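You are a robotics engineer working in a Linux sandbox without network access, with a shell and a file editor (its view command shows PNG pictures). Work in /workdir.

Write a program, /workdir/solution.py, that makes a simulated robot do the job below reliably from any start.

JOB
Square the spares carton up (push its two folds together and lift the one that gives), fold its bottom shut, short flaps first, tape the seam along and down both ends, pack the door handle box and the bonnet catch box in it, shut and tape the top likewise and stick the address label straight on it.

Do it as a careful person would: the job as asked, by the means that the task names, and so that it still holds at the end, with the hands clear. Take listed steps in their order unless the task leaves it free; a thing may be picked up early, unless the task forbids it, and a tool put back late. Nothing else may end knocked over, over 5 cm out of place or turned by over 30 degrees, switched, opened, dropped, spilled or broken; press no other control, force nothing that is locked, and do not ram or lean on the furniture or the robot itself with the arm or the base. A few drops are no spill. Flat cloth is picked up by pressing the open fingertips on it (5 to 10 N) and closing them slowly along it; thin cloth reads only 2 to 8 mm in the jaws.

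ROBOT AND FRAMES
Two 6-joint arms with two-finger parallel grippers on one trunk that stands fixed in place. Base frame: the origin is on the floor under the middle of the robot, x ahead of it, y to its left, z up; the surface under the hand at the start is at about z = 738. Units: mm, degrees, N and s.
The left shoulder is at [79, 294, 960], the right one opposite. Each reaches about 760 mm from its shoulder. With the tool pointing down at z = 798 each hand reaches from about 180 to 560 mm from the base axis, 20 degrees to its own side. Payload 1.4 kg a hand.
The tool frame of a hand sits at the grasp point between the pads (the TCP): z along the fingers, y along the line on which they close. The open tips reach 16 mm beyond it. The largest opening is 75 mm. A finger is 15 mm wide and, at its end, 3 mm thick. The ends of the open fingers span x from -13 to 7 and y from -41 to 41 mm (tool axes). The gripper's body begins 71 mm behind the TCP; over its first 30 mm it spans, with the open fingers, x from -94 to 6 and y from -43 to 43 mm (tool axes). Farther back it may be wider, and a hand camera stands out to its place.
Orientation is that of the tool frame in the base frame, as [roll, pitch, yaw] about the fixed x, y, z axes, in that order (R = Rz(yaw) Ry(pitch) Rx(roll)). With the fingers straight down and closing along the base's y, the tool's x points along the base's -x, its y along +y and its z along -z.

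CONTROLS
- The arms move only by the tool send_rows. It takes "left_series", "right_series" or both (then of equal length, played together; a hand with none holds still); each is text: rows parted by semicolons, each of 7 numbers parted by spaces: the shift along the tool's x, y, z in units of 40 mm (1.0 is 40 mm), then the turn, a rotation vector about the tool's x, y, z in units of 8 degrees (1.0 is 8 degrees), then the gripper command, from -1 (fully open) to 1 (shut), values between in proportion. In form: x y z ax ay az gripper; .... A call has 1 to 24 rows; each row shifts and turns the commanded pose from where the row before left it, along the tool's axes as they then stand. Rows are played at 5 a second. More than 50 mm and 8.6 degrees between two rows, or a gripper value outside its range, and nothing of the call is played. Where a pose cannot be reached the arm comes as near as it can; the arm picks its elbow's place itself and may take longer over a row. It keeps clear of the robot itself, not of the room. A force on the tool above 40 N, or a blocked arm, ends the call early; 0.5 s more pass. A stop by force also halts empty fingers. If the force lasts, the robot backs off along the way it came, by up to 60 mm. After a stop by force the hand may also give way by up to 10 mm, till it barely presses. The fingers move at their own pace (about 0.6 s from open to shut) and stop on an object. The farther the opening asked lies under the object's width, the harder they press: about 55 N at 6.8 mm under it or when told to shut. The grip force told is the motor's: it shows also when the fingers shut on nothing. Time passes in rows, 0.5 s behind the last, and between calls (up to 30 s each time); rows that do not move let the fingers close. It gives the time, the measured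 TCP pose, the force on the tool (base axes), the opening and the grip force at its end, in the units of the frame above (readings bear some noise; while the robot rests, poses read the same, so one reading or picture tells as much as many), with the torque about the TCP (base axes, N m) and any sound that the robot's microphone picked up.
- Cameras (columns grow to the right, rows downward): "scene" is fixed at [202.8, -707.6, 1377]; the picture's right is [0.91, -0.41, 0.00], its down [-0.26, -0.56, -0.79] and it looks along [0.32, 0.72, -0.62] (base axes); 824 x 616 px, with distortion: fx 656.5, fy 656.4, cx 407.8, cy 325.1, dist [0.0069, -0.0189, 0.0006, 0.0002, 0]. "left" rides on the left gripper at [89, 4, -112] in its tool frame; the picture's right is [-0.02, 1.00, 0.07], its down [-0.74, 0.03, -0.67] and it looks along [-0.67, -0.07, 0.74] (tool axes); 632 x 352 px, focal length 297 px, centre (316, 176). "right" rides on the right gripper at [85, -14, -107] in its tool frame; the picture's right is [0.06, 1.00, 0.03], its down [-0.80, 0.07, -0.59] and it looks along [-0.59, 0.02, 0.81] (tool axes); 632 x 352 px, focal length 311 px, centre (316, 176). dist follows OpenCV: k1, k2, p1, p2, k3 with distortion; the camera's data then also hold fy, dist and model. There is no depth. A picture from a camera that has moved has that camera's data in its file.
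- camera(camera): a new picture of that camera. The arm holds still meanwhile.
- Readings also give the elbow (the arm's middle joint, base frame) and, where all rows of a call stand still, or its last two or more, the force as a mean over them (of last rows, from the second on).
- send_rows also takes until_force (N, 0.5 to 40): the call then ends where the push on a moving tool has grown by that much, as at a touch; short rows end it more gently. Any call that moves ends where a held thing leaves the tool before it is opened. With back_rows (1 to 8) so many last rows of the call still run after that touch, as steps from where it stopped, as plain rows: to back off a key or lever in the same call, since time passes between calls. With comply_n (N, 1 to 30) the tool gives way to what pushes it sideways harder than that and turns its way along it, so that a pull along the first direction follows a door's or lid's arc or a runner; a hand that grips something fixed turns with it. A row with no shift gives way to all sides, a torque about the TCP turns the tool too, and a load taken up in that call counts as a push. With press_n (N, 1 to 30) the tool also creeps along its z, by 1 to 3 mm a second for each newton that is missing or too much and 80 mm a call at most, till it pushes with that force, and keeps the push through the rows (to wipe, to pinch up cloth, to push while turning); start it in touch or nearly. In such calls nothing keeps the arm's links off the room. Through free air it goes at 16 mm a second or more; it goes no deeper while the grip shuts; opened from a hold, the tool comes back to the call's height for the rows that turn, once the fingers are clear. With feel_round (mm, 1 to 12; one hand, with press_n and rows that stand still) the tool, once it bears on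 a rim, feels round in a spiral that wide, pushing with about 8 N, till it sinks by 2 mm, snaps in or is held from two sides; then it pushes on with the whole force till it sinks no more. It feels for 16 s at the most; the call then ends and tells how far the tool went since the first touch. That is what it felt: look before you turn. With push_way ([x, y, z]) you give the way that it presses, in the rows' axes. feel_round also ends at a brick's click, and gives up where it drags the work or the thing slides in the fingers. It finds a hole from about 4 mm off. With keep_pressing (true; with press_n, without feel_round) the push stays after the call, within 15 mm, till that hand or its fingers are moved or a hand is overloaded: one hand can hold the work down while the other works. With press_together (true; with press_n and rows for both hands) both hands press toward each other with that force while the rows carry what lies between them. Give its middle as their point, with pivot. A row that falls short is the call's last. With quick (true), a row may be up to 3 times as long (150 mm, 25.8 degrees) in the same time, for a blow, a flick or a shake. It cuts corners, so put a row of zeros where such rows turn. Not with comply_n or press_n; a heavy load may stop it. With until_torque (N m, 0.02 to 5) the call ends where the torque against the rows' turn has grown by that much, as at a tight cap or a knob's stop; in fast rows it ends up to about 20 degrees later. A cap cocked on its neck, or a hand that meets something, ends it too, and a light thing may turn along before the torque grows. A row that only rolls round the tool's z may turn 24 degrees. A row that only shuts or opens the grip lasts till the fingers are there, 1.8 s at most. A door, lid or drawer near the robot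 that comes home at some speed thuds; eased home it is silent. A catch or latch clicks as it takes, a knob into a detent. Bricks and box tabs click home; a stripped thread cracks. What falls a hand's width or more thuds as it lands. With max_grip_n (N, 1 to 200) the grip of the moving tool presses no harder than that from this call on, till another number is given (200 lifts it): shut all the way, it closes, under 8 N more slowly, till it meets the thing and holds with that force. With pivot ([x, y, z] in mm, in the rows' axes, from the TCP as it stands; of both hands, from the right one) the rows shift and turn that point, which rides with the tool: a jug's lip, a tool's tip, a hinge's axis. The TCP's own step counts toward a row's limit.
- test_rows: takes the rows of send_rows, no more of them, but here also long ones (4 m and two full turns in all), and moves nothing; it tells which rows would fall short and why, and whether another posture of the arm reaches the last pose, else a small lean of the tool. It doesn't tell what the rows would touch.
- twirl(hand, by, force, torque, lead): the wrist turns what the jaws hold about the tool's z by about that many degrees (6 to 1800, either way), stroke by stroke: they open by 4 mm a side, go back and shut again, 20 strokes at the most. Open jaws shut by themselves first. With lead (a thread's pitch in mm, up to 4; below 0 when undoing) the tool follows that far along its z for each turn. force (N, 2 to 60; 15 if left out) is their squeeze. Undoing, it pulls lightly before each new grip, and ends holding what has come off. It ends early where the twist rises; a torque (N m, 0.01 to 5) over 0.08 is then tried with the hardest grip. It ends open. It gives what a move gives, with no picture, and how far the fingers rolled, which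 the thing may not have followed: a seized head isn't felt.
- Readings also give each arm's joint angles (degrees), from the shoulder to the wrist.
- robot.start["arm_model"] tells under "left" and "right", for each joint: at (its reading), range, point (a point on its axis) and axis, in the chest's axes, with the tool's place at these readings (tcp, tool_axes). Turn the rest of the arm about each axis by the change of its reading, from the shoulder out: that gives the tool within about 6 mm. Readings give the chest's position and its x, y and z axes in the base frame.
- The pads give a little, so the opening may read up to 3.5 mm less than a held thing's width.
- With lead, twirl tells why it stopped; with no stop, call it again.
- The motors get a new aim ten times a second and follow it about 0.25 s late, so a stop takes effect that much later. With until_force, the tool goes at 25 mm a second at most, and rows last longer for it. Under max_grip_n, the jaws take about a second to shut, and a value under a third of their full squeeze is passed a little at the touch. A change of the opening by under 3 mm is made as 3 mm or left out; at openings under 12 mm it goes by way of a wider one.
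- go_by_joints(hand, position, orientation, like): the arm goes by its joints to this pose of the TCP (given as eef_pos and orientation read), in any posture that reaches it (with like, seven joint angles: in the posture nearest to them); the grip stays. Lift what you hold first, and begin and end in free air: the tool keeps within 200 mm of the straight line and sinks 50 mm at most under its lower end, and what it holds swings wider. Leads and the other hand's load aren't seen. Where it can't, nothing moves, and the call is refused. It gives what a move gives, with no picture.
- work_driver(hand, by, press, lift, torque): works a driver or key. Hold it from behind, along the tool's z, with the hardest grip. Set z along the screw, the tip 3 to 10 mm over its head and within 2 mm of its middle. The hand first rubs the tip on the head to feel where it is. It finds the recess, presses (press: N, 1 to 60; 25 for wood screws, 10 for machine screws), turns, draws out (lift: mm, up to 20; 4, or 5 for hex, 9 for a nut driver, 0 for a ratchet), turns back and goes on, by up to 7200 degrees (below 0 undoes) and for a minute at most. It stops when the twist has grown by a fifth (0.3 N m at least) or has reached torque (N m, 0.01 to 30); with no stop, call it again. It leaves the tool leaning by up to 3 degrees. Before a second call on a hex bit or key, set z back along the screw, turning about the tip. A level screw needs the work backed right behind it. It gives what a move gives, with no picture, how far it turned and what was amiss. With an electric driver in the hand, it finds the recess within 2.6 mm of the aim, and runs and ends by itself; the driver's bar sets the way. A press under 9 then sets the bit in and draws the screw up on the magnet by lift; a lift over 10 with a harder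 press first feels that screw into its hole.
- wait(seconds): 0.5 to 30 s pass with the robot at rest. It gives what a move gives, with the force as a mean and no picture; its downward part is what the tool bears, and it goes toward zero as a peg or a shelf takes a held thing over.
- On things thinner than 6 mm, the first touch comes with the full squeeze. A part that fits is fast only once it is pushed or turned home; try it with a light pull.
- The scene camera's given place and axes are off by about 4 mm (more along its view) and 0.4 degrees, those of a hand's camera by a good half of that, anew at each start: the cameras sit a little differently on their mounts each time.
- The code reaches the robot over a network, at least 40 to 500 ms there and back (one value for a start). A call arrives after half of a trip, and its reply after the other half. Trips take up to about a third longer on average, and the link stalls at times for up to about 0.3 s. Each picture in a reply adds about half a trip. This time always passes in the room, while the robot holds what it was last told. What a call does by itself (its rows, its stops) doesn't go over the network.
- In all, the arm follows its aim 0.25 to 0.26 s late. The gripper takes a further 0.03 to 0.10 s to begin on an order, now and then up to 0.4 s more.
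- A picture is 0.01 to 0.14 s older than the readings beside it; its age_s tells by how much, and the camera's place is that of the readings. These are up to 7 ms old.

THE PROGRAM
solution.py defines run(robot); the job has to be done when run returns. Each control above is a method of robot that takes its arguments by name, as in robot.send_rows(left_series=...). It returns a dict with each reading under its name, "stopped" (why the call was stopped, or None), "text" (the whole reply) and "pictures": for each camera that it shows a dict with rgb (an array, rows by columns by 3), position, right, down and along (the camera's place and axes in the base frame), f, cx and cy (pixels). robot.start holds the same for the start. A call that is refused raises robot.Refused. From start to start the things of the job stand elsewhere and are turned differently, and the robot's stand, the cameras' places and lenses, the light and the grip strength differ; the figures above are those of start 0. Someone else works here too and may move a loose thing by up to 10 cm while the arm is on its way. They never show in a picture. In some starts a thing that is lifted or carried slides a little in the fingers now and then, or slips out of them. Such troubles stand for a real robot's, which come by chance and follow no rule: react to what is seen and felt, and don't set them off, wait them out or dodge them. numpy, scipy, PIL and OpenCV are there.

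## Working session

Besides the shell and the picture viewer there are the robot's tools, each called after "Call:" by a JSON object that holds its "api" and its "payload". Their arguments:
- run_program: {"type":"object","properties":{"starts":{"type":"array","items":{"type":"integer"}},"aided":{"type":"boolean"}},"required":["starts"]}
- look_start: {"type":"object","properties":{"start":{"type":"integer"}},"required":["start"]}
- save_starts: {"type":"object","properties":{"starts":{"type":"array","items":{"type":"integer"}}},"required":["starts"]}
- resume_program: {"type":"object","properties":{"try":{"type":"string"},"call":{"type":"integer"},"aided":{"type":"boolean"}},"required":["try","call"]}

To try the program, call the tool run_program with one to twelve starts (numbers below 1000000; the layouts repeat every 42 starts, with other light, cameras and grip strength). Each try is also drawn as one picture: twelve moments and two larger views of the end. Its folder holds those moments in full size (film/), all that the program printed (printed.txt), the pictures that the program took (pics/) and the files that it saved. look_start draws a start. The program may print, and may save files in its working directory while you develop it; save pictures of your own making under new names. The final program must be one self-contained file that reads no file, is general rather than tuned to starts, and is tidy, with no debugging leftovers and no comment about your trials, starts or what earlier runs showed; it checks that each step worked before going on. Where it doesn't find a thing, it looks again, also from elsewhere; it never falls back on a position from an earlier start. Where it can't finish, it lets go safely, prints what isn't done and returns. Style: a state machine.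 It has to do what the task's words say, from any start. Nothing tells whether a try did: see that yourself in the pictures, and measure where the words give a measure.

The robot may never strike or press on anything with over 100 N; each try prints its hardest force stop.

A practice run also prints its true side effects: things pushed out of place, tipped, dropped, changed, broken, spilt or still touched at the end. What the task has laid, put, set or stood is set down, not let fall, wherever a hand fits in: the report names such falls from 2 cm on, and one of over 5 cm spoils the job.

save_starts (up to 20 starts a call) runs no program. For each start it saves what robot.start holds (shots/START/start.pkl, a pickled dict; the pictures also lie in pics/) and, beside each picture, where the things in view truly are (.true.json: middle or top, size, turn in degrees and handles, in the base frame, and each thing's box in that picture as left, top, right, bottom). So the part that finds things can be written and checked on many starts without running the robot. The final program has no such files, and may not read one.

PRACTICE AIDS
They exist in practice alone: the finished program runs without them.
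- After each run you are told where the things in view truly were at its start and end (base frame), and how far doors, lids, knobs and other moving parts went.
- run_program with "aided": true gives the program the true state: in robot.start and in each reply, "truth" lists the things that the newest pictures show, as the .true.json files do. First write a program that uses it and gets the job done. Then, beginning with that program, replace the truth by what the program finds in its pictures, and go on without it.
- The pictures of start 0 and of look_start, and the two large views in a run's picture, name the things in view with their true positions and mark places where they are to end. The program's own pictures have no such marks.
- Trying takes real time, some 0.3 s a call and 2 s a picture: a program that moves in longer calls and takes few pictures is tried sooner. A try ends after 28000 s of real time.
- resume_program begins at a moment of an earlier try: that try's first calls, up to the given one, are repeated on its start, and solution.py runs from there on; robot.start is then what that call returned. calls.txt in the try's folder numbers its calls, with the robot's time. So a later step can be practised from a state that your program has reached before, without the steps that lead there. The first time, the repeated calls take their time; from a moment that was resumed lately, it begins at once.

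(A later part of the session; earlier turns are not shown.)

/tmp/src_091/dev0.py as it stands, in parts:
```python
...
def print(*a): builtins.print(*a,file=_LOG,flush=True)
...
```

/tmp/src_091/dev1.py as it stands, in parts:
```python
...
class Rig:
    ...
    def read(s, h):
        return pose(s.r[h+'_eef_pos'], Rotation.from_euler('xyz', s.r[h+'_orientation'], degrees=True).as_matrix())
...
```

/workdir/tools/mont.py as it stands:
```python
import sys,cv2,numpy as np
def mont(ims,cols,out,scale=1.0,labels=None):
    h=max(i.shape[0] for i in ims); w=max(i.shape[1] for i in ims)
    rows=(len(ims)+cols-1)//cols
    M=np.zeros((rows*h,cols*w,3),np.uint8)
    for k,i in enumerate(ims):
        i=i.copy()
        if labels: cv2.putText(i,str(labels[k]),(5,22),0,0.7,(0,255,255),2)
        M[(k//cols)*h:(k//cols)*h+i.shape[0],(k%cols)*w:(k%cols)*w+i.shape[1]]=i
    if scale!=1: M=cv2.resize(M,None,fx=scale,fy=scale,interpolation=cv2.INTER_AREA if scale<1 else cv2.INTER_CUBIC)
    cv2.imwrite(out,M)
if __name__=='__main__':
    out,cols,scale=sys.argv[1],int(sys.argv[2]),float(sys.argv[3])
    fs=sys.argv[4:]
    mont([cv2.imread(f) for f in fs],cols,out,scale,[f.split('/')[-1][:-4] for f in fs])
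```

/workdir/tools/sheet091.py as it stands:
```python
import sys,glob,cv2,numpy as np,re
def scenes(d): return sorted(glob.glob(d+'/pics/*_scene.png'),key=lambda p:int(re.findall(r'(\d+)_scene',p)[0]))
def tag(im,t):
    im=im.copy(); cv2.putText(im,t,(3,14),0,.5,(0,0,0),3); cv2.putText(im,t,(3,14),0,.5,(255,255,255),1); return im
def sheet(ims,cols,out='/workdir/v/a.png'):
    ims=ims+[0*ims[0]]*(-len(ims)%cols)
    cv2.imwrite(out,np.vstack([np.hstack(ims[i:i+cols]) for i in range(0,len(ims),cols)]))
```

View /workdir/v/a.png

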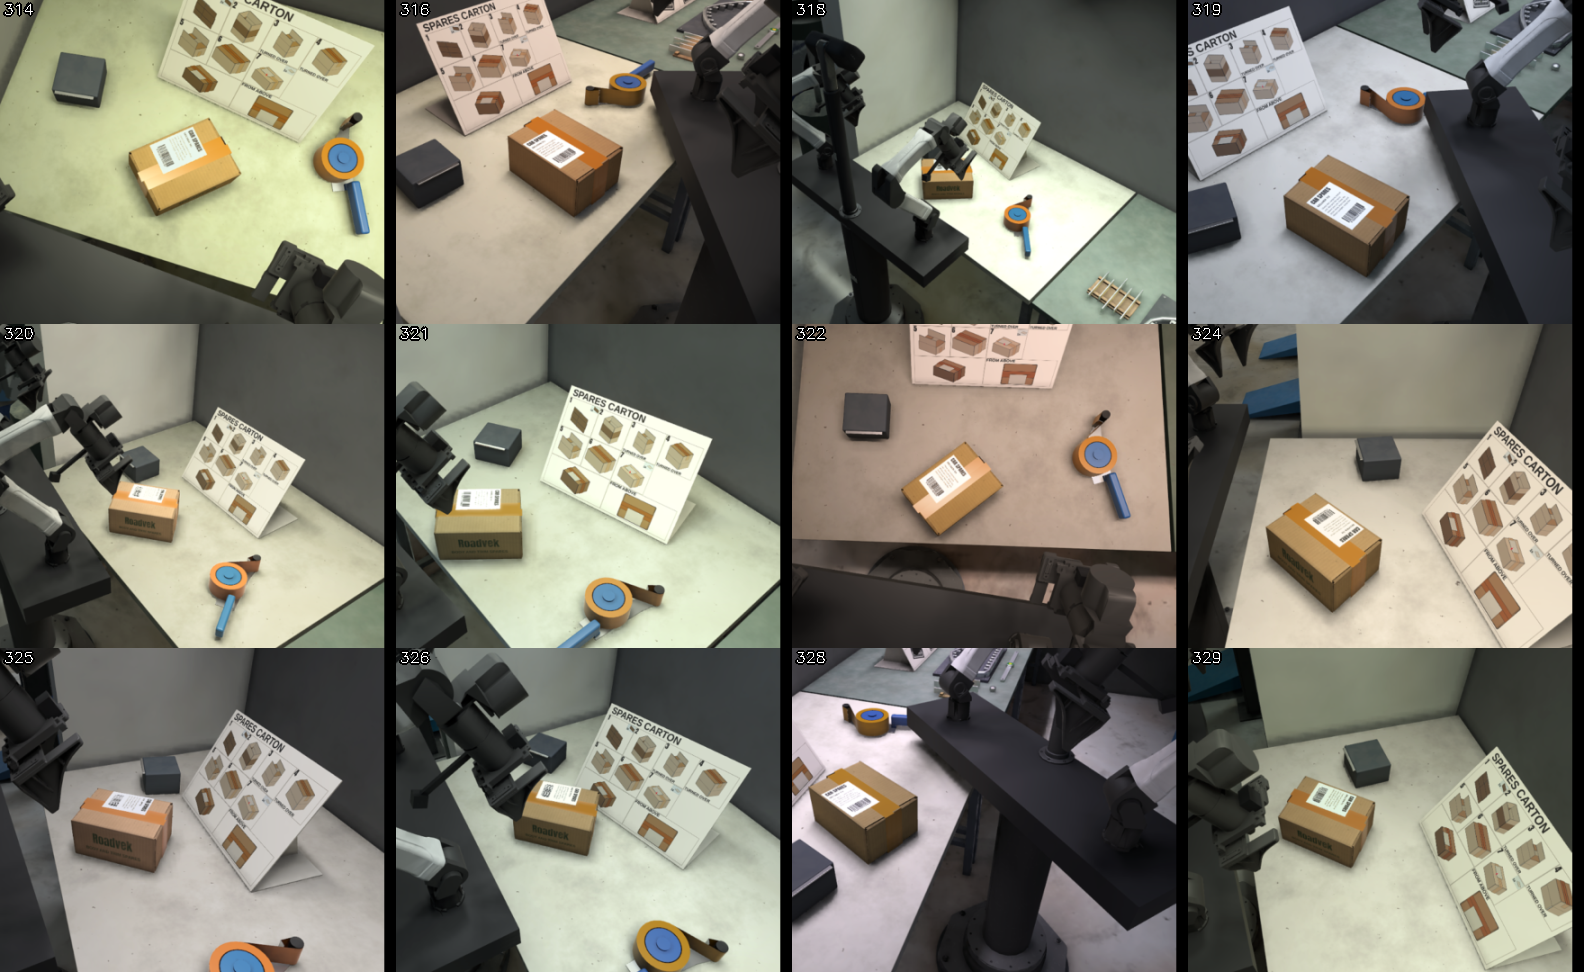

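View /workdir/v/b.png

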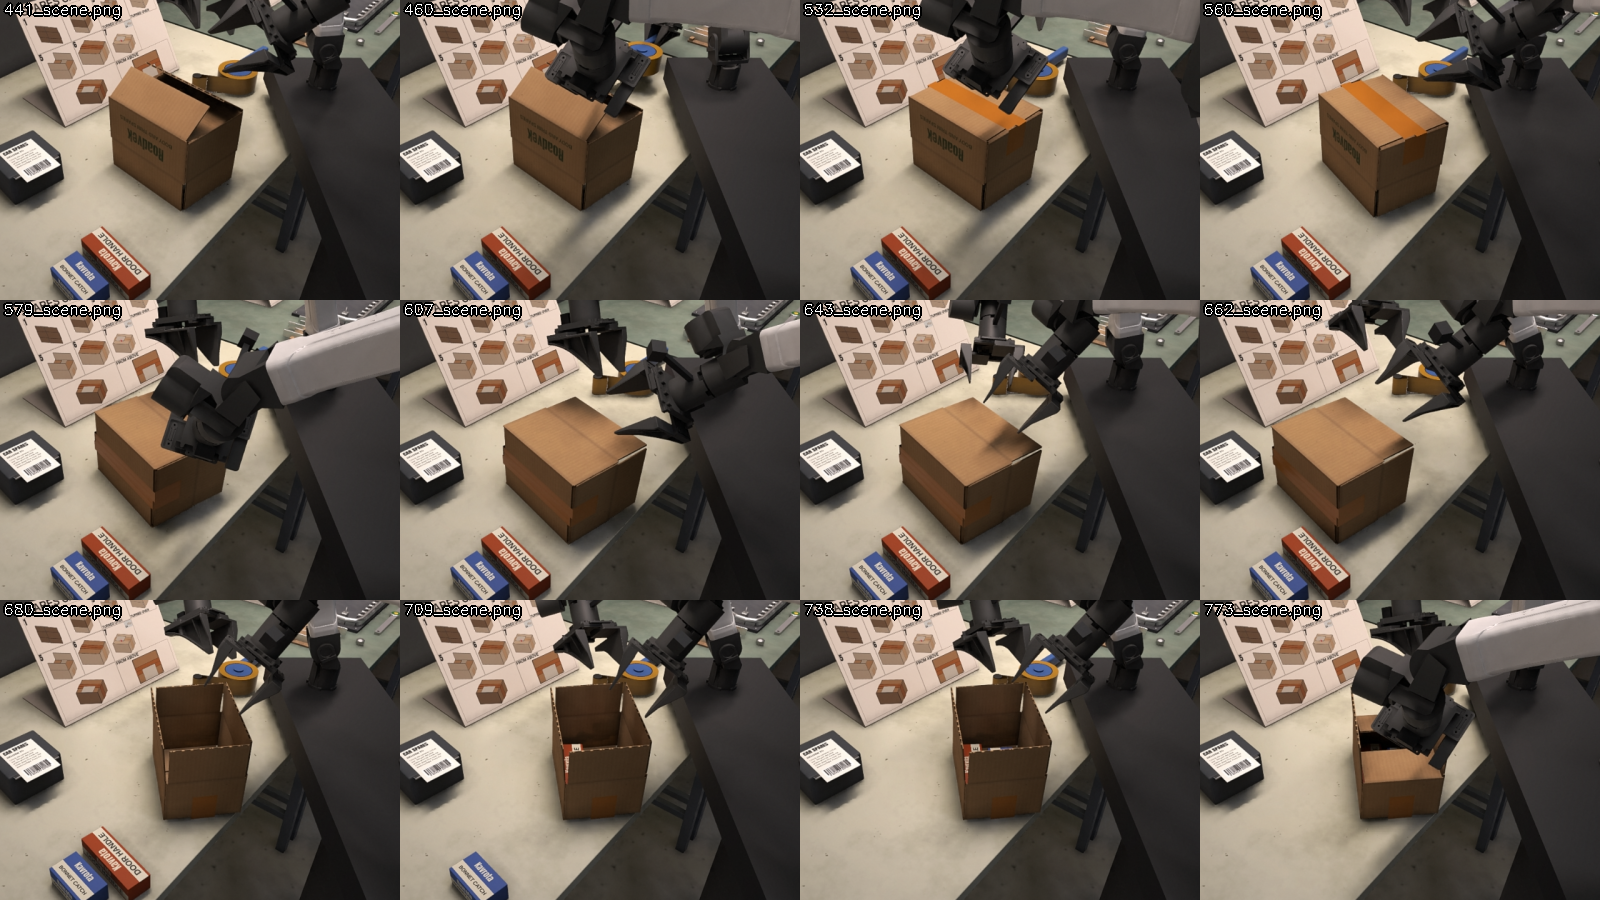

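```bash
cd /workdir && sed -n 135,200p src/job.py && sed -n 640,675p src/job.py && sed -n 815,962p src/job.py && sed -n 1046,1100p src/job.py
```

```text
    def along(self, ways, first, last, step=8):
        self.rig.follow(step, 5, **{hand: way[first:last] for hand, way in ways.items()})

    def look_over(self, thing, hands, attempt=0):
        views, turn = [], rot(Z, 55 * attempt * (-1) ** attempt)
        for hand in hands:
            toward = unit((BASE[hand] - thing.middle) * (1, 1, 0))
            place = thing.middle + Z * (330 + 25 * attempt) + turn @ toward * thing.stand_off
            place[0] = max(place[0], 200)
            with suppress(NoRoom):
                views += self.eyes.look_at(hand, thing.middle, place, self.room(),
                                           turn @ thing.frame[:3, 0] * (thing is self.gun))
        return views + (self.eyes.look("scene") if thing is self.carton or attempt else [])

    def find_in(self, views, thing, reach=170):
        alike = [other for other in self.things() if other.name != thing.name
                 and (other is self.gun or other is self.feeder and not isinstance(thing, Carton))]
        return thing.follow([view.without(alike) for view in views], self.bench, reach,
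                            self.bench.beyond() + [part for other in alike for part in other.blocks()])

    def scan(self, hand):
        """Takes pictures of all of the bench that a hand can look at."""
        views = []
        for x, y in SURVEY[hand]:
            target = vec(x, y, 760)
            place = target + 370 * Z + 150 * unit(BASE[hand] - target) * (x > 200)
            with suppress(NoRoom):
                views += self.eyes.look_at(hand, target, place, self.room())
        return views

    def locate(self, thing, hands=HANDS):
        """Looks where a thing is now; if it is not seen, it looks again from elsewhere."""
        for attempt, reach in enumerate((170, 250, 500, 700)):
            views = self.look_over(thing, hands, attempt)
            if attempt == 3:
                views += self.scan(hands[-1])
            if views and self.find_in(views, thing, reach):
                return views
        raise Trouble(f"the {thing.name} was not found")

    def find_any_way(self, views, thing, reach):
        """Finds a thing of which it is not known on which face it lies."""
        found = [guess for guess in thing.guesses() if views and self.find_in(views, guess, reach)]
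        if found:
            vars(thing).update(vars(max(found, key=lambda guess: guess.support(views)[0])))
        return bool(found)

    def locate_either_way(self):
        views = self.look_over(self.carton, HANDS)
        return views if self.find_any_way(views, self.carton, 250) else self.locate(self.carton)

    def locate_fallen(self, thing):
        """Looks from several sides where a thing has come to rest, and on which face."""
        views, found = [], False
        for attempt in range(3):
            views += self.look_over(thing, [nearer_hand(thing)], attempt)
            if attempt == 1 and not found:
                views += self.scan("right") + self.scan("left")
            shown = [view.without([self.leaflet] + [self.carton] * (thing is self.gun)) for view in views]
            found = self.find_any_way(shown, thing, 250 if found else 700)
        if not found:
            raise Trouble(f"the {thing.name} was not found")

    def pick(self, hand, thing, grip, views, squeeze=None):
        """Takes a thing that the views have just shown, after a last look from above it. Where
            raise Trouble("the carton did not stay square")
        self.done.add("square the carton")
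        return "stand_up"

    def stand_up(self):
        """Stands the lying carton up, with the end that faces the robot uppermost."""
        def room(frame):
            with self.carton_at(frame):
                return self.best_room("left", partial(standing_way, carton, goal), STANDING, self.room(carton), 40)

        carton, rig, goal = self.carton, self.rig, self.stand_for("short")
        if room(carton.frame) < -1:
            frames = self.bench.places(range(360, 500, 20), range(-260, 21, 30), (-100, -90, -80))
            frames = frames[(room_for(patch((-115, -130), (115, 130)), frames, self.blocks(carton)) > 10)
                            & (effort(carton.frame, frames) > 25)]
            self.slide(first_good([*sorted(frames, key=partial(effort, carton.frame)), carton.frame], room, 12))
        ways = {"left": self.plan("left", partial(standing_way, carton, goal), STANDING, [carton],
                                  cost=lambda side, lean, turn: (abs(lean + 35) + turn) / 3, opening=40)}
        self.begin(ways, left=60)
        self.along(ways, 1, 2, 12)
        self.arms["left"].opening = 20
        self.along(ways, 2, 3)
        rig.jaws(left=0)
        if not 1 < self.arms["left"].width < 9:
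            raise Trouble("the flap is not in the jaws")
        self.along(ways, 3, -2, 12)
        carton.lying = False
        carton.put(goal)
        rig.jaws(left=60)
        self.along(ways, -2, None, 12)
        self.locate_either_way()
        if carton.lying:
            raise Trouble("the carton does not stand")
        return "pack" if carton.lower else "fold_short"

    def fold_short(self):
        return "check_tape"

    def check_tape(self):
        """Looks at the seam and at both ends; where tape is missing, it is taped again."""
        carton = self.carton
        views = self.locate(carton)
        if carton.back + carton.front < 144:
            return "take_gun"
        for aside, (hand, end) in itertools.product((-100, -40, -160), OUTWARD.items()):
            if not np.all(carton.tape_contrast(views)[1 + end] > 0.07):
                target, place = apply(carton.top, [(109 * end, 0, -40), (295 * end, aside, 115)])
                with suppress(NoRoom):
                    views += self.eyes.look_at(hand, target, place, self.room())
        bare = max(np.count_nonzero(contrast < 0.07) for contrast in carton.tape_contrast(views))
        if bare < 2:
            self.done.add(f"tape the {self.end}")
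        elif self.visits["check_tape", len(self.packed)] < 4:
            raise Trouble("the tape does not cover the seam")
        return "make_way" if self.packed else "turn"

    def turn(self):
        """Turns the carton over on to its taped bottom."""
        carton = self.carton
        self.slide(self.stand_for("turn"))
        aside = min(10 + 11 * self.visits["turn", 0], 54)
        ways = self.plan_both(partial(turning_way, carton, aside), CLAMPING, clamping_cost)
        self.begin(ways)
        self.along(ways, 1, 8)
        self.rig.wait(2)
        self.along(ways, 8, None)
        carton.put(carton.frame @ pose(30 * Y))
        return "check_turn"

    def feels_shut(self):
        """Whether a fingertip finds the upper end of the standing carton shut."""
        make = partial(dragging_way, "left", [apply(self.carton.frame, 183 * Z)], 6)
        ways = {"left": self.plan("left", make, DRAGGING, [self.carton],
                                  cost=lambda pitch, roll: abs(pitch - 10) + abs(roll))}
        self.begin(ways)
        self.rig.settle("left")
        self.along(ways, 1, 3)
        sunk = self.arms["left"].lag[2]
        self.along(ways, 3, None)
        return sunk < 13

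    def check_turn(self):
        """Looks and feels which way up the carton has come down."""
        carton = self.carton
        carton.set_flaps(upper=0.0, lower=90)
        self.locate_either_way()
        if carton.lying:
            return "stand_up"
        if not self.feels_shut():
            return "pack"
        carton.set_flaps(upper=90.0, lower=0)
        self.locate(carton)
        return "turn"

    def free_stands(self, xs, ys, yaws):
        """Those of some places to which the carton can be slid, the nearest first."""
        carton, frames = self.carton, self.bench.places(xs, ys, yaws)
        frames = frames[(room_for(patch((-120, -90), (120, 90)), frames, self.blocks(carton)) > 0)
                        & (room_for(patch((-85, -55), (85, 55)), frames, self.bench.beyond()) > 0)]
        return [frame for frame in sorted(frames, key=partial(effort, carton.frame))
                if self.room_to_slide(frame) > 7]

    @contextmanager
    def carton_at(self, frame):
        """For planning, takes the carton to stand elsewhere."""
        true_frame = self.carton.frame
        self.carton.put(frame)
        yield
        self.carton.put(true_frame)

    def room_to_pack(self, frame, hand):
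        """The room that a hand has to take the next box and pack it, with the carton in a frame."""
        box = self.waiting[0]
        with self.carton_at(frame):
            room = self.grip_room(hand, box, box.frame, box_grips(box)).max() - 2
            if room < 2:
                return room
            return min(room, self.best_room(hand, partial(packing_way, self.carton, box, not self.packed), PACKING,
                                            self.room(self.carton), box.girth) - 5)

    def arrange(self):
        """Slides the carton to where a hand can pack the next box, or else moves the box too."""
        carton = self.carton
        frames = self.free_stands(range(350, 441, 30), range(-230, 11, 40), (-50, -75)) + [carton.frame]
        choice = first_good(list(itertools.product(frames, HANDS)), lambda choice: self.room_to_pack(*choice), 10)
        if self.room_to_pack(*choice) > 5 and effort(carton.frame, choice[0]) > 20:
            self.slide(choice[0])
            return "pack"
        self.slide(min(frames, key=lambda frame: max(frame[1, 3], -215)))
        try:
            self.park(self.waiting[0], [block(carton.frame, (-160, -90, 0), (160, 90, 100))], "right")
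        except NoRoom:
            self.waiting.reverse()
        return "pack"

    def pack(self):
        """Puts the next box into the carton."""
        carton, rig, box = self.carton, self.rig, self.waiting[0]
        views, grips = self.locate(box, [nearer_hand(box)]), box_grips(box)
        if carton.contains(box):
            return "check_pack"
        hand = max(HANDS, key=partial(self.room_to_pack, carton.frame))
        if self.room_to_pack(carton.frame, hand) < 2:
            return "arrange"
        way = self.plan(hand, partial(packing_way, carton, box, not self.packed), PACKING, [carton], opening=box.girth,
                        cost=lambda end, pitch, lean: (pitch + abs(lean)) / 3)
        grip = first_good(grips, lambda grip: self.grip_room(hand, box, box.frame, grip[None])[0], 7)
        self.pick(hand, box, grip, views)
        self.travel(hand, way[0])
        rig.settle(hand)
        rig.follow(10, 5, **{hand: way[1:-1] + [(way[-1], -3.5 * Z)]})
        if self.arms[hand].lag[2] < -22:
            raise Trouble(f"the {box.name} does not go down into the carton")
        box.put(way[-1] @ inv(self.arms[hand].grip))
        box.fallen = False
        self.arms[hand].take(None)
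        self.arms[hand].push = -2 * Z
        rig.jaws(**{hand: self.arms[hand].width + 10})
        rig.follow(12, 5, **{hand: way[::-1]})
        return "check_pack"

    def check_pack(self):
        """Looks whether the box lies in the carton."""
        carton, box = self.carton, self.waiting[0]
        if not any(self.find_in([view], box) and carton.contains(box) for view in self.locate(carton)[:-1]):
            box.fallen = True
            raise Trouble(f"the {box.name} is not seen in the carton")
        if box.fallen and not self.packed and apply(inv(carton.frame) @ box.frame, box.outline())[:, 1].min() < 12:
            return "sweep"
        self.packed.append(self.waiting.pop(0))
        self.done.add(f"pack the {box.name}")
        return "pack" if self.waiting else "fold_short"

    def sweep(self):
        """Pushes the first box, which has fallen into the carton, aside to make room for the second."""
        carton, box = self.carton, self.waiting[0]
        make, box.fallen = partial(sweeping_way, carton, box), False
        hand = max(HANDS, key=lambda hand: self.best_room(hand, make, PACKING, self.room(carton)))
        ways = {hand: self.plan(hand, make, PACKING, [carton], cost=lambda end, pitch, lean: (pitch + abs(lean)) / 3)}
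        self.begin(ways)
        self.rig.settle(hand)
        self.along(ways, 1, None, 10)
        return "check_pack"

        for hand in HANDS:
            self.rest(hand)
        return None

    def recover(self):
        """Gets clear after a trouble, and finds from the carton's state where to go on."""
        self.back_off()
        if self.gun_place is None:
            return self.failed
        for thing in self.things():
            if thing.fallen:
                self.locate_fallen(thing)
        if self.gun.fallen:
            self.locate_either_way()
            return "fetch_gun"
        if self.failed in ("turn", "check_turn"):
            return "check_turn"
        self.locate_either_way()
        if self.carton.lying:
            return "lay_out" if self.carton.skew < 20 else "square" if self.carton.skew < 72 else "stand_up"
        if self.failed == "stand_up" and self.carton.lower:
            return "pack"
        return "label" if self.arms["left"].busy else GO_BACK.get(self.failed, self.failed)

    def give_up(self):
        for move in (self.back_off, *[partial(self.rest, hand) for hand in HANDS]):
            with suppress(Exception):
                move()

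    def run(self):
        state = "come_home"
        while state:
            self.visits[state, len(self.packed)] += 1
            if self.visits[state, len(self.packed)] > (25 if state in MENDING else 10):
                state = "give_up"
            try:
                state = self.step(state)
            except Exception as trouble:
                print(f"{state}: {trouble}")
                self.failed = self.failed if state in MENDING else state
                state = "recover"
        undone = [step for step in STEPS if step not in self.done]
        print("Not done: " + "; ".join(undone) if undone else "The carton is packed, taped and labelled.")

    def step(self, state):
        return getattr(self, state)()


def run(robot):
    Job(robot).run()
```

```bash
cd /workdir && ls runs/091_start316/pics | grep png | sort -n | awk -F_ '$1>=555 && $1<=690' | tr '\n' ' '; echo; awk '$1>=520 && $1<=660' runs/091_start316/calls.txt | awk '{printf "%s:%s:%s ", $1,$2,substr($4,1,4)}'; echo; cat tools/off.py
```

```text
558_right.png 560_scene.png 573_left.png 577_right.png 579_scene.png 589_left.png 600_left.png 605_right.png 607_scene.png 610_left.png 616_left.png 638_left.png 641_right.png 643_scene.png 657_left.png 660_right.png 662_scene.png 675_left.png 678_right.png 680_scene.png 683_left.png 689_left.png 
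520:978.0:send 521:980.7:wait 522:986.2:send 523:988.2:send 524:990.9:send 525:992.1:send 526:993.3:wait 527:993.4:came 528:996.2:send 529:997.5:send 530:998.6:wait 531:998.8:came 532:1000.0:wait 533:1000.1:came 534:1005.8:send 535:1008.0:send 536:1012.3:send 537:1013.1:send 538:1016.0:send 539:1018.9:send 540:1021.2:send 541:1022.6:send 542:1023.7:wait 543:1023.9:came 544:1028.2:send 545:1031.1:send 546:1034.7:send 547:1039.0:send 548:1039.9:send 549:1040.7:send 550:1043.6:send 551:1046.4:send 552:1047.6:send 553:1048.8:wait 554:1048.9:came 555:1051.9:send 556:1053.1:send 557:1054.3:wait 558:1054.4:came 559:1055.6:wait 560:1055.9:came 561:1061.2:send 562:1062.3:wait 563:1062.4:came 564:1064.1:send 565:1066.9:send 566:1070.1:send 567:1070.9:send 568:1072.1:wait 569:1072.2:came 570:1074.6:send 571:1075.4:send 572:1078.1:send 573:1078.9:send 574:1081.3:send 575:1085.2:send 576:1086.0:send 577:1091.5:send 578:1092.8:send 579:1093.6:send 580:1094.5:send 581:1100.5:send 582:1102.1:send 583:1102.9:send 584:1104.6:send 585:1105.6:send 586:1107.5:send 587:1110.7:send 588:1111.6:send 589:1112.7:wait 590:1112.8:came 591:1117.5:send 592:1118.6:wait 593:1118.8:came 594:1120.0:wait 595:1120.1:came 596:1126.9:send 597:1131.0:send 598:1133.2:send 599:1134.8:send 600:1135.9:send 601:1136.9:send 602:1137.8:send 603:1138.6:send 604:1140.8:send 605:1141.7:go_b 606:1144.0:send 607:1145.3:send 608:1146.4:wait 609:1146.6:came 610:1150.4:send 611:1151.5:wait 612:1151.7:came 613:1152.9:wait 614:1153.0:came 615:1159.0:send 616:1162.7:send 617:1165.3:send 618:1166.9:send 619:1168.0:send 620:1169.4:send 621:1174.7:send 622:1175.9:send 623:1178.4:send 624:1180.7:send 625:1181.7:send 626:1182.8:wait 627:1183.0:came 628:1185.8:send 629:1186.9:wait 630:1187.0:came 631:1188.3:wait 632:1188.4:came 633:1194.9:send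 634:1196.0:wait 635:1196.2:came 636:1197.8:send 637:1200.5:send 638:1202.3:send 639:1203.2:send 640:1204.3:wait 641:1204.5:came 642:1206.9:send 643:1207.7:send 644:1210.2:send 645:1211.0:send 646:1213.6:send 647:1217.7:send 648:1218.7:send 649:1224.2:send 650:1225.7:send 651:1226.7:send 652:1232.0:send 653:1233.7:send 654:1234.8:send 655:1235.9:wait 656:1236.0:came 657:1239.4:send 658:1240.5:wait 659:1240.7:came 660:1241.9:wait 
"""offline: load a run's views with the real program's classes"""
import sys,pickle,json,glob,os,time
sys.path.insert(0,'/workdir/tools')
from mont import mont
for _n in ('kin','rig','eyes','things'):
    if os.path.exists('/workdir/src/%s.py'%_n): exec(compile(open('/workdir/src/%s.py'%_n).read(),'/workdir/src/%s.py'%_n,'exec'))
np.set_printoptions(precision=1,suppress=True,linewidth=170)
def rundir(p): return sorted(glob.glob('/workdir/runs/'+p+'*' if not p[-1:]=='$' else '/workdir/runs/'+p[:-1]))[0]
class _A: pass
def load_views(d):
    L=pickle.load(open(d+'/log.pkl','rb'))
    fs=[f for f in sorted(glob.glob(d+'/pics/*.png'),key=lambda f:int(os.path.basename(f).split('_')[0])) if not os.path.basename(f).startswith('000')]
    V=[]; fs=fs[len(fs)-sum(c[0]=='camera' for c in L['calls']):]
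    for v in L['views']:
        if v['number']==0: continue
        f=fs[v['number']-1]; P=json.load(open(f[:-4]+'.json')); P['rgb']=cv2.imread(f)[:,:,::-1]
        arms={}
        for h in HANDS:
            a=arms[h]=_A(); a.read_joints=q=v['joints'][h]; a.width=v['widths'][h]; a.held=v.get('held',{}).get(h,()); a.reading=link_frames(h,q)[-1]
            if int(os.path.basename(d)[:3])<49:
                q=q+droop(h,q); q[0]=np.clip(V[-1].joints[h][0] if V else 0,q[0]-.08,q[0]+.08); a.read_joints=q
        w=View(v['camera'],P,arms); w.place=v['place']; w.given=v['given'] if int(os.path.basename(d)[:3])>=49 else w.given; w.file=f; w.number=v['number']; V.append(w)
    cams=[c for c in L['calls'] if c[0]=='camera']
    for w in V: w.truth={t['name']:t for t in cams[w.number-1][2].get('truth') or []}
    return L,V
def calibrated(d):
    L,V=load_views(d); c=d+'/cal.pkl'
    if not os.path.exists(c):
        cal,spots,n=Calibration.fitted(V,[features_of(v) for v in V]); pickle.dump((vars(cal),spots,n),open(c,'wb'))
    v,spots,n=pickle.load(open(c,'rb')); cal=Calibration(); vars(cal).update(v)
    T={}
    casts={c:colour_cast([w for w in V if w.camera==c]) for c in CAMERAS}
    for w in V: w.develop(cal,casts[w.camera]); T.update(w.truth)
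    return cal,spots,V,T
def draw(v,things,half=None,n=240):
    im=v.rgb[:,:,::-1].copy(); k=1; o=np.zeros(2)
    if half:
        m=things[0].middle; k=n/2/(half*v.lens[0,0]/max(v.depths(m),50)); o=n/2-k*v.pixels(m); im=cv2.warpAffine(im,np.array([[k,0,o[0]],[0,k,o[1]]]),(n,n),flags=cv2.INTER_CUBIC)
    for t in things:
        for c,_ in t.parts():
            c=apply(t.frame,c)
            if v.depths(c).min()>10: cv2.polylines(im,[cv2.convexHull(((v.pixels(c)*k+o)*16).astype(np.int32))],True,(0,255,0),1,cv2.LINE_AA,4)
    return im
def developed(d,numbers=None):
    L,V=load_views(rundir(d)); S=L['end']; cal=Calibration(); vars(cal).update(S['eyes']['calibration']); V={v.number:v for v in V if numbers is None or v.number in numbers}
    for v in V.values(): v.develop(cal,S['eyes']['casts'][v.camera])
    L['cal']=cal
    return L,V
def thing(v):
    t=object.__new__(globals()[v['__c']]); vars(t).update({a:b for a,b in v.items() if a[:2]!='__'}); return t
def row(ims,f='/workdir/v/a.png'):
    H=max(i.shape[0] for i in ims); cv2.imwrite(f,np.hstack([np.pad(i,((0,H-i.shape[0]),(0,4),(0,0))) for i in ims]))
```

```bash
cd /workdir && python3 - <<'EOF'
exec(open('/workdir/tools/sheet091.py').read())
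d='/workdir/runs/091_start316'
P=sorted(glob.glob(d+'/pics/*.png'),key=lambda p:int(p.split('/')[-1].split('_')[0]))
P=[p for p in P if not p.split('/')[-1].startswith('000')]
C=[l.split() for l in open(d+'/calls.txt') if 'camera' in l]
print(len(P),len(C))
P=P[len(P)-len(C):]
ims=[]
for p,c in zip(P,C):
    n=int(p.split('/')[-1].split('_')[0])
    if 570<n<665:
        print(p.split('/')[-1],c[:2])
        ims.append(tag(cv2.resize(cv2.imread(p),(400,223),interpolation=cv2.INTER_AREA),p.split('/')[-1]+' '+c[1]))
sheet(ims,4)
EOF
grep -n "class Carton" -A175 src/things.py
```

```text
158 158
573_left.png ['527', '993.4']
577_right.png ['531', '998.8']
579_scene.png ['533', '1000.1']
589_left.png ['543', '1023.9']
600_left.png ['554', '1048.9']
605_right.png ['558', '1054.4']
607_scene.png ['560', '1055.9']
610_left.png ['563', '1062.4']
616_left.png ['569', '1072.2']
638_left.png ['590', '1112.8']
641_right.png ['593', '1118.8']
643_scene.png ['595', '1120.1']
657_left.png ['609', '1146.6']
660_right.png ['612', '1151.7']
662_scene.png ['614', '1153.0']
359:class Carton(Thing):
360-    """A tube of 210 by 150 mm inside, with x along its length. Lying, its top points along y.
361-    Standing, each side names the angle by which its upper flap is folded in."""
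362-
363-    name, size, sure = "carton", (364, 254, 14), 0.2
364-
365-    def __init__(self):
366-        super().__init__()
367-        self.lying, self.skew, self.lower = True, 2.0, 0
368-        self.right = self.back = self.left = self.front = 0.0
369-
370-    @classmethod
371-    def standing(cls, frame, lower):
372-        carton = cls()
373-        carton.lying, carton.skew, carton.lower = False, 90.0, lower
374-        carton.put(frame)
375-        return carton
376-
377-    @property
378-    def tube(self):
379-        """The frame in the middle of the tube, with z toward the end that is worked on."""
380-        if self.lying:
381-            return self.frame @ pose(Z * (CARD + 75 * sin(self.skew)), rot(X, 90))
382-        return self.frame @ pose(Z * self.waist)
383-
384-    @property
385-    def waist(self):
386-        """The height of its middle when it stands: on its bottom, or on its open flaps."""
387-        return 54.5 if self.lower else 127
388-
389-    @property
390-    def middle(self):
391-        return self.tube[:3, 3]
392-
393-    @property
394-    def top(self):
395-        return self.tube @ pose(54 * Z)
396-
397-    def walls(self):
398-        """For each side, in the tube's frame: the hinge of its flap (x along it, y outward,
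399-        z up), half its length and half its height."""
400-        across, out = vec(cos(self.skew), sin(self.skew), 0), vec(sin(self.skew), -cos(self.skew), 0)
401-        places = [(105 * X, out, 75, 46.7), (75 * across, Y, 105, 50.6)]
402-        places += [(-middle, -outward, *sizes) for middle, outward, *sizes in places]
403-        return {side: (level(*middle[:2], height, heading(outward) - 90), length, height)
404-                for side, (middle, outward, length, height) in zip(SIDES, places)}
405-
406-    def hinge(self, side):
407-        return self.tube @ self.walls()[side][0]
408-
409-    def panels(self, tube):
410-        """The blocks of the upper flap, the wall and the lower flap of each side."""
411-        panels = []
412-        for side, (hinge, length, height) in self.walls().items():
413-            hinge, flap = tube @ hinge, ((2.5 - length, 0, 0), (length - 2.5, CARD, FLAP))
414-            under = pose(-2 * height * Z, rot(Y, 180) @ rot(X, self.lower))
415-            panels += [block(hinge @ pose(R=rot(X, getattr(self, side))), *flap),
416-                       block(hinge, (-length, 0, -2 * height), (length, CARD, 0)),
417-                       block(hinge @ under, *flap)]
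418-        return panels
419-
420-    def blocks(self):
421-        return super().blocks() if self.skew < 20 else self.panels(self.tube)
422-
423-    def parts(self):
424-        return [(apply(frame, CUBE * half), "card")
425-                for frame, half in self.panels(inv(self.frame) @ self.tube)]
426-
427-    def guesses(self):
428-        guesses = [copy.copy(self), copy.copy(self)]
429-        guesses[1].lying = not self.lying
430-        return guesses[:1 if self.skew < 20 else 2]
431-
432-    def sketch(self):
433-        if self.skew < 20:
434-            return [(slab((-180, -126, 0), (180, 126, 10)), "card"),
435-                    (slab((25, -6, 12), (125, 20, 12)), "ink")]
436-        return [(slab((-108, -78, 0), (108, 78, 100)), "card")]
437-
438-    def edge_support(self, views, side):
439-        """How well the pictures show the edges of a flap where other panels do not hide them."""
440-        panels = self.blocks()
441-        frame, half = panels.pop(3 * SIDES.index(side))
442-        ends = [((-1, 1), (1, 1), 16), ((-1, -.4), (-1, 1), 5), ((1, -.4), (1, 1), 5)]
443-        rim = [np.linspace((a[0], y, a[1]), (b[0], y, b[1]), n) for a, b, n in ends for y in (-1, 1)]
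444-        points = apply(frame, np.vstack(rim) * half)
445-        along = np.vstack([np.gradient(line, axis=0) for line in rim]) @ frame[:3, :3].T
446-        frames, halves = np.array([inv(f) for f, _ in panels]), np.array([[h] for _, h in panels])
447-        total = 0
448-        for view in views:
449-            start = apply(frames, points)
450-            sight = apply(frames, view.place[None, :3, 3]) - start + 1e-9
451-            near, far = np.sort([(-halves - start) / sight, (halves - start) / sight], 0)
452-            hidden = np.any(np.maximum(near.max(-1), 0.01) < far.min(-1), 0)
453-            x, y = unit(view.pixels(points + along) - view.pixels(points) + 1e-9).T
454-            across, down = view.sample(view.slopes, points[None])[0].T
455-            edge = np.clip((np.abs(across * y - down * x) - np.abs(across * x + down * y)) / 0.07, 0, 1)
456-            total += (edge - 0.25) @ (view.sample(view.free, points[None])[0] * ~hidden)
457-        return total
458-
459-    def read_flaps(self, views):
460-        """Fits the flaps one by one, once from where they are taken to be and once from upright."""
461-        def merit(side, angle):
462-            setattr(self, side, angle)
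463-            return self.support(views)[0] / 60 + self.edge_support(views, side)
464-
465-        readings = []
466-        for _ in range(2):
467-            for side in SIDES:
468-                setattr(self, side, max(np.arange(-18.0, 115, 3), key=partial(merit, side)))
469-            edges = sum(self.edge_support(views, side) for side in SIDES)
470-            readings.append((self.support(views)[0] / 60 + edges, [getattr(self, side) for side in SIDES]))
471-            self.set_flaps(0.0, self.lower)
472-        vars(self).update(zip(SIDES, max(readings)[1]))
473-
474-    def set_flaps(self, upper, lower):
475-        vars(self).update(dict.fromkeys(SIDES, upper), lower=lower)
476-
477-    def contains(self, thing):
478-        return np.all(np.abs(apply(inv(self.frame), thing.middle)[:2]) < (105, 75))
479-
480-    def tape_contrast(self, views):
481-        """Down the left end, along the top and down the right end: by how much the colour of the
482-        seam differs from that of the card on both sides; NaN where no picture shows it."""
483-        faces = [(pose((-109, 0, -26), rot(Y, -90)), 16), (np.eye(4), 96), (pose((109, 0, -26), rot(Y, 90)), 16)]
484-        contrasts = []
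485-        for face, half in faces:
486-            face, contrast = self.top @ face, vec(np.nan)
487-            grid = apply(face, [[(x, y + dy, 0) for y in (-43, 0, 43) for dy in range(-9, 10, 3)]
488-                                for x in range(-half, half + 1, 8)])
489-            for view in views:
490-                if unit(view.place[:3, 3] - face[:3, 3]) @ face[:3, 2] > 0.3:
491-                    strips = np.log(view.sample(view.rgb, grid).reshape(-1, 3, 7, 3).mean(2) + 8)
492-                    strips[view.sample(view.free, grid).reshape(-1, 3, 7).min(2) < 0.99] = np.nan
493-                    contrast = np.fmax(contrast, np.fmin(*np.linalg.norm(np.diff(strips, axis=1), axis=2).T))
494-            contrasts.append(contrast)
495-        return contrasts
496-
497-    def open_to(self, skew):
498-        """Opens the lying tube about its lower wall."""
499-        self.put(self.frame @ pose(75 * (cos(skew) - cos(self.skew)) * X))
500-        self.skew = skew
501-
502-    def search(self, views, reach, others=()):
503-        yaw = self.yaw
504-        super().search(views, reach, others)
505-        if self.skew >= 20:
506-            self.yaw = yaw
507-
508-    def fit(self, views):
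509-        def merit(skew):
510-            self.open_to(skew)
511-            return self.support(views)[0]
512-
513-        if self.lying:
514-            self.set_flaps(0.0, self.lower)
515-            self.open_to(max((2.0, 30.0, 55.0, 85.0), key=merit))
516-        self.refine(views, x=15, y=15, yaw=6)
517-        if self.skew >= 20:
518-            for _ in range(2):
519-                if not self.lying:
520-                    self.read_flaps(views)
521-                self.refine(views, x=5, y=5, yaw=3, skew=4)
522-        if self.lying and not 20 <= self.skew < 150:
523-            self.skew = 2.0
524-            self.refine(views, x=5, y=5, yaw=3)
525-
526-
527-class Bench:
528-    """The bench of 1100 by 800 mm. Its frame lies at the front corner by the side wall, with x
529-    toward the back wall."""
530-
531-    def __init__(self, views, z):
532-        self.plane = vec(0, 0, z)
533-        grid = np.moveaxis(np.mgrid[-1400:1400:4.0, -1400:1400:4.0, z:z + 0.5][..., 0], 0, -1)
534-        total, count = 0, 1
```

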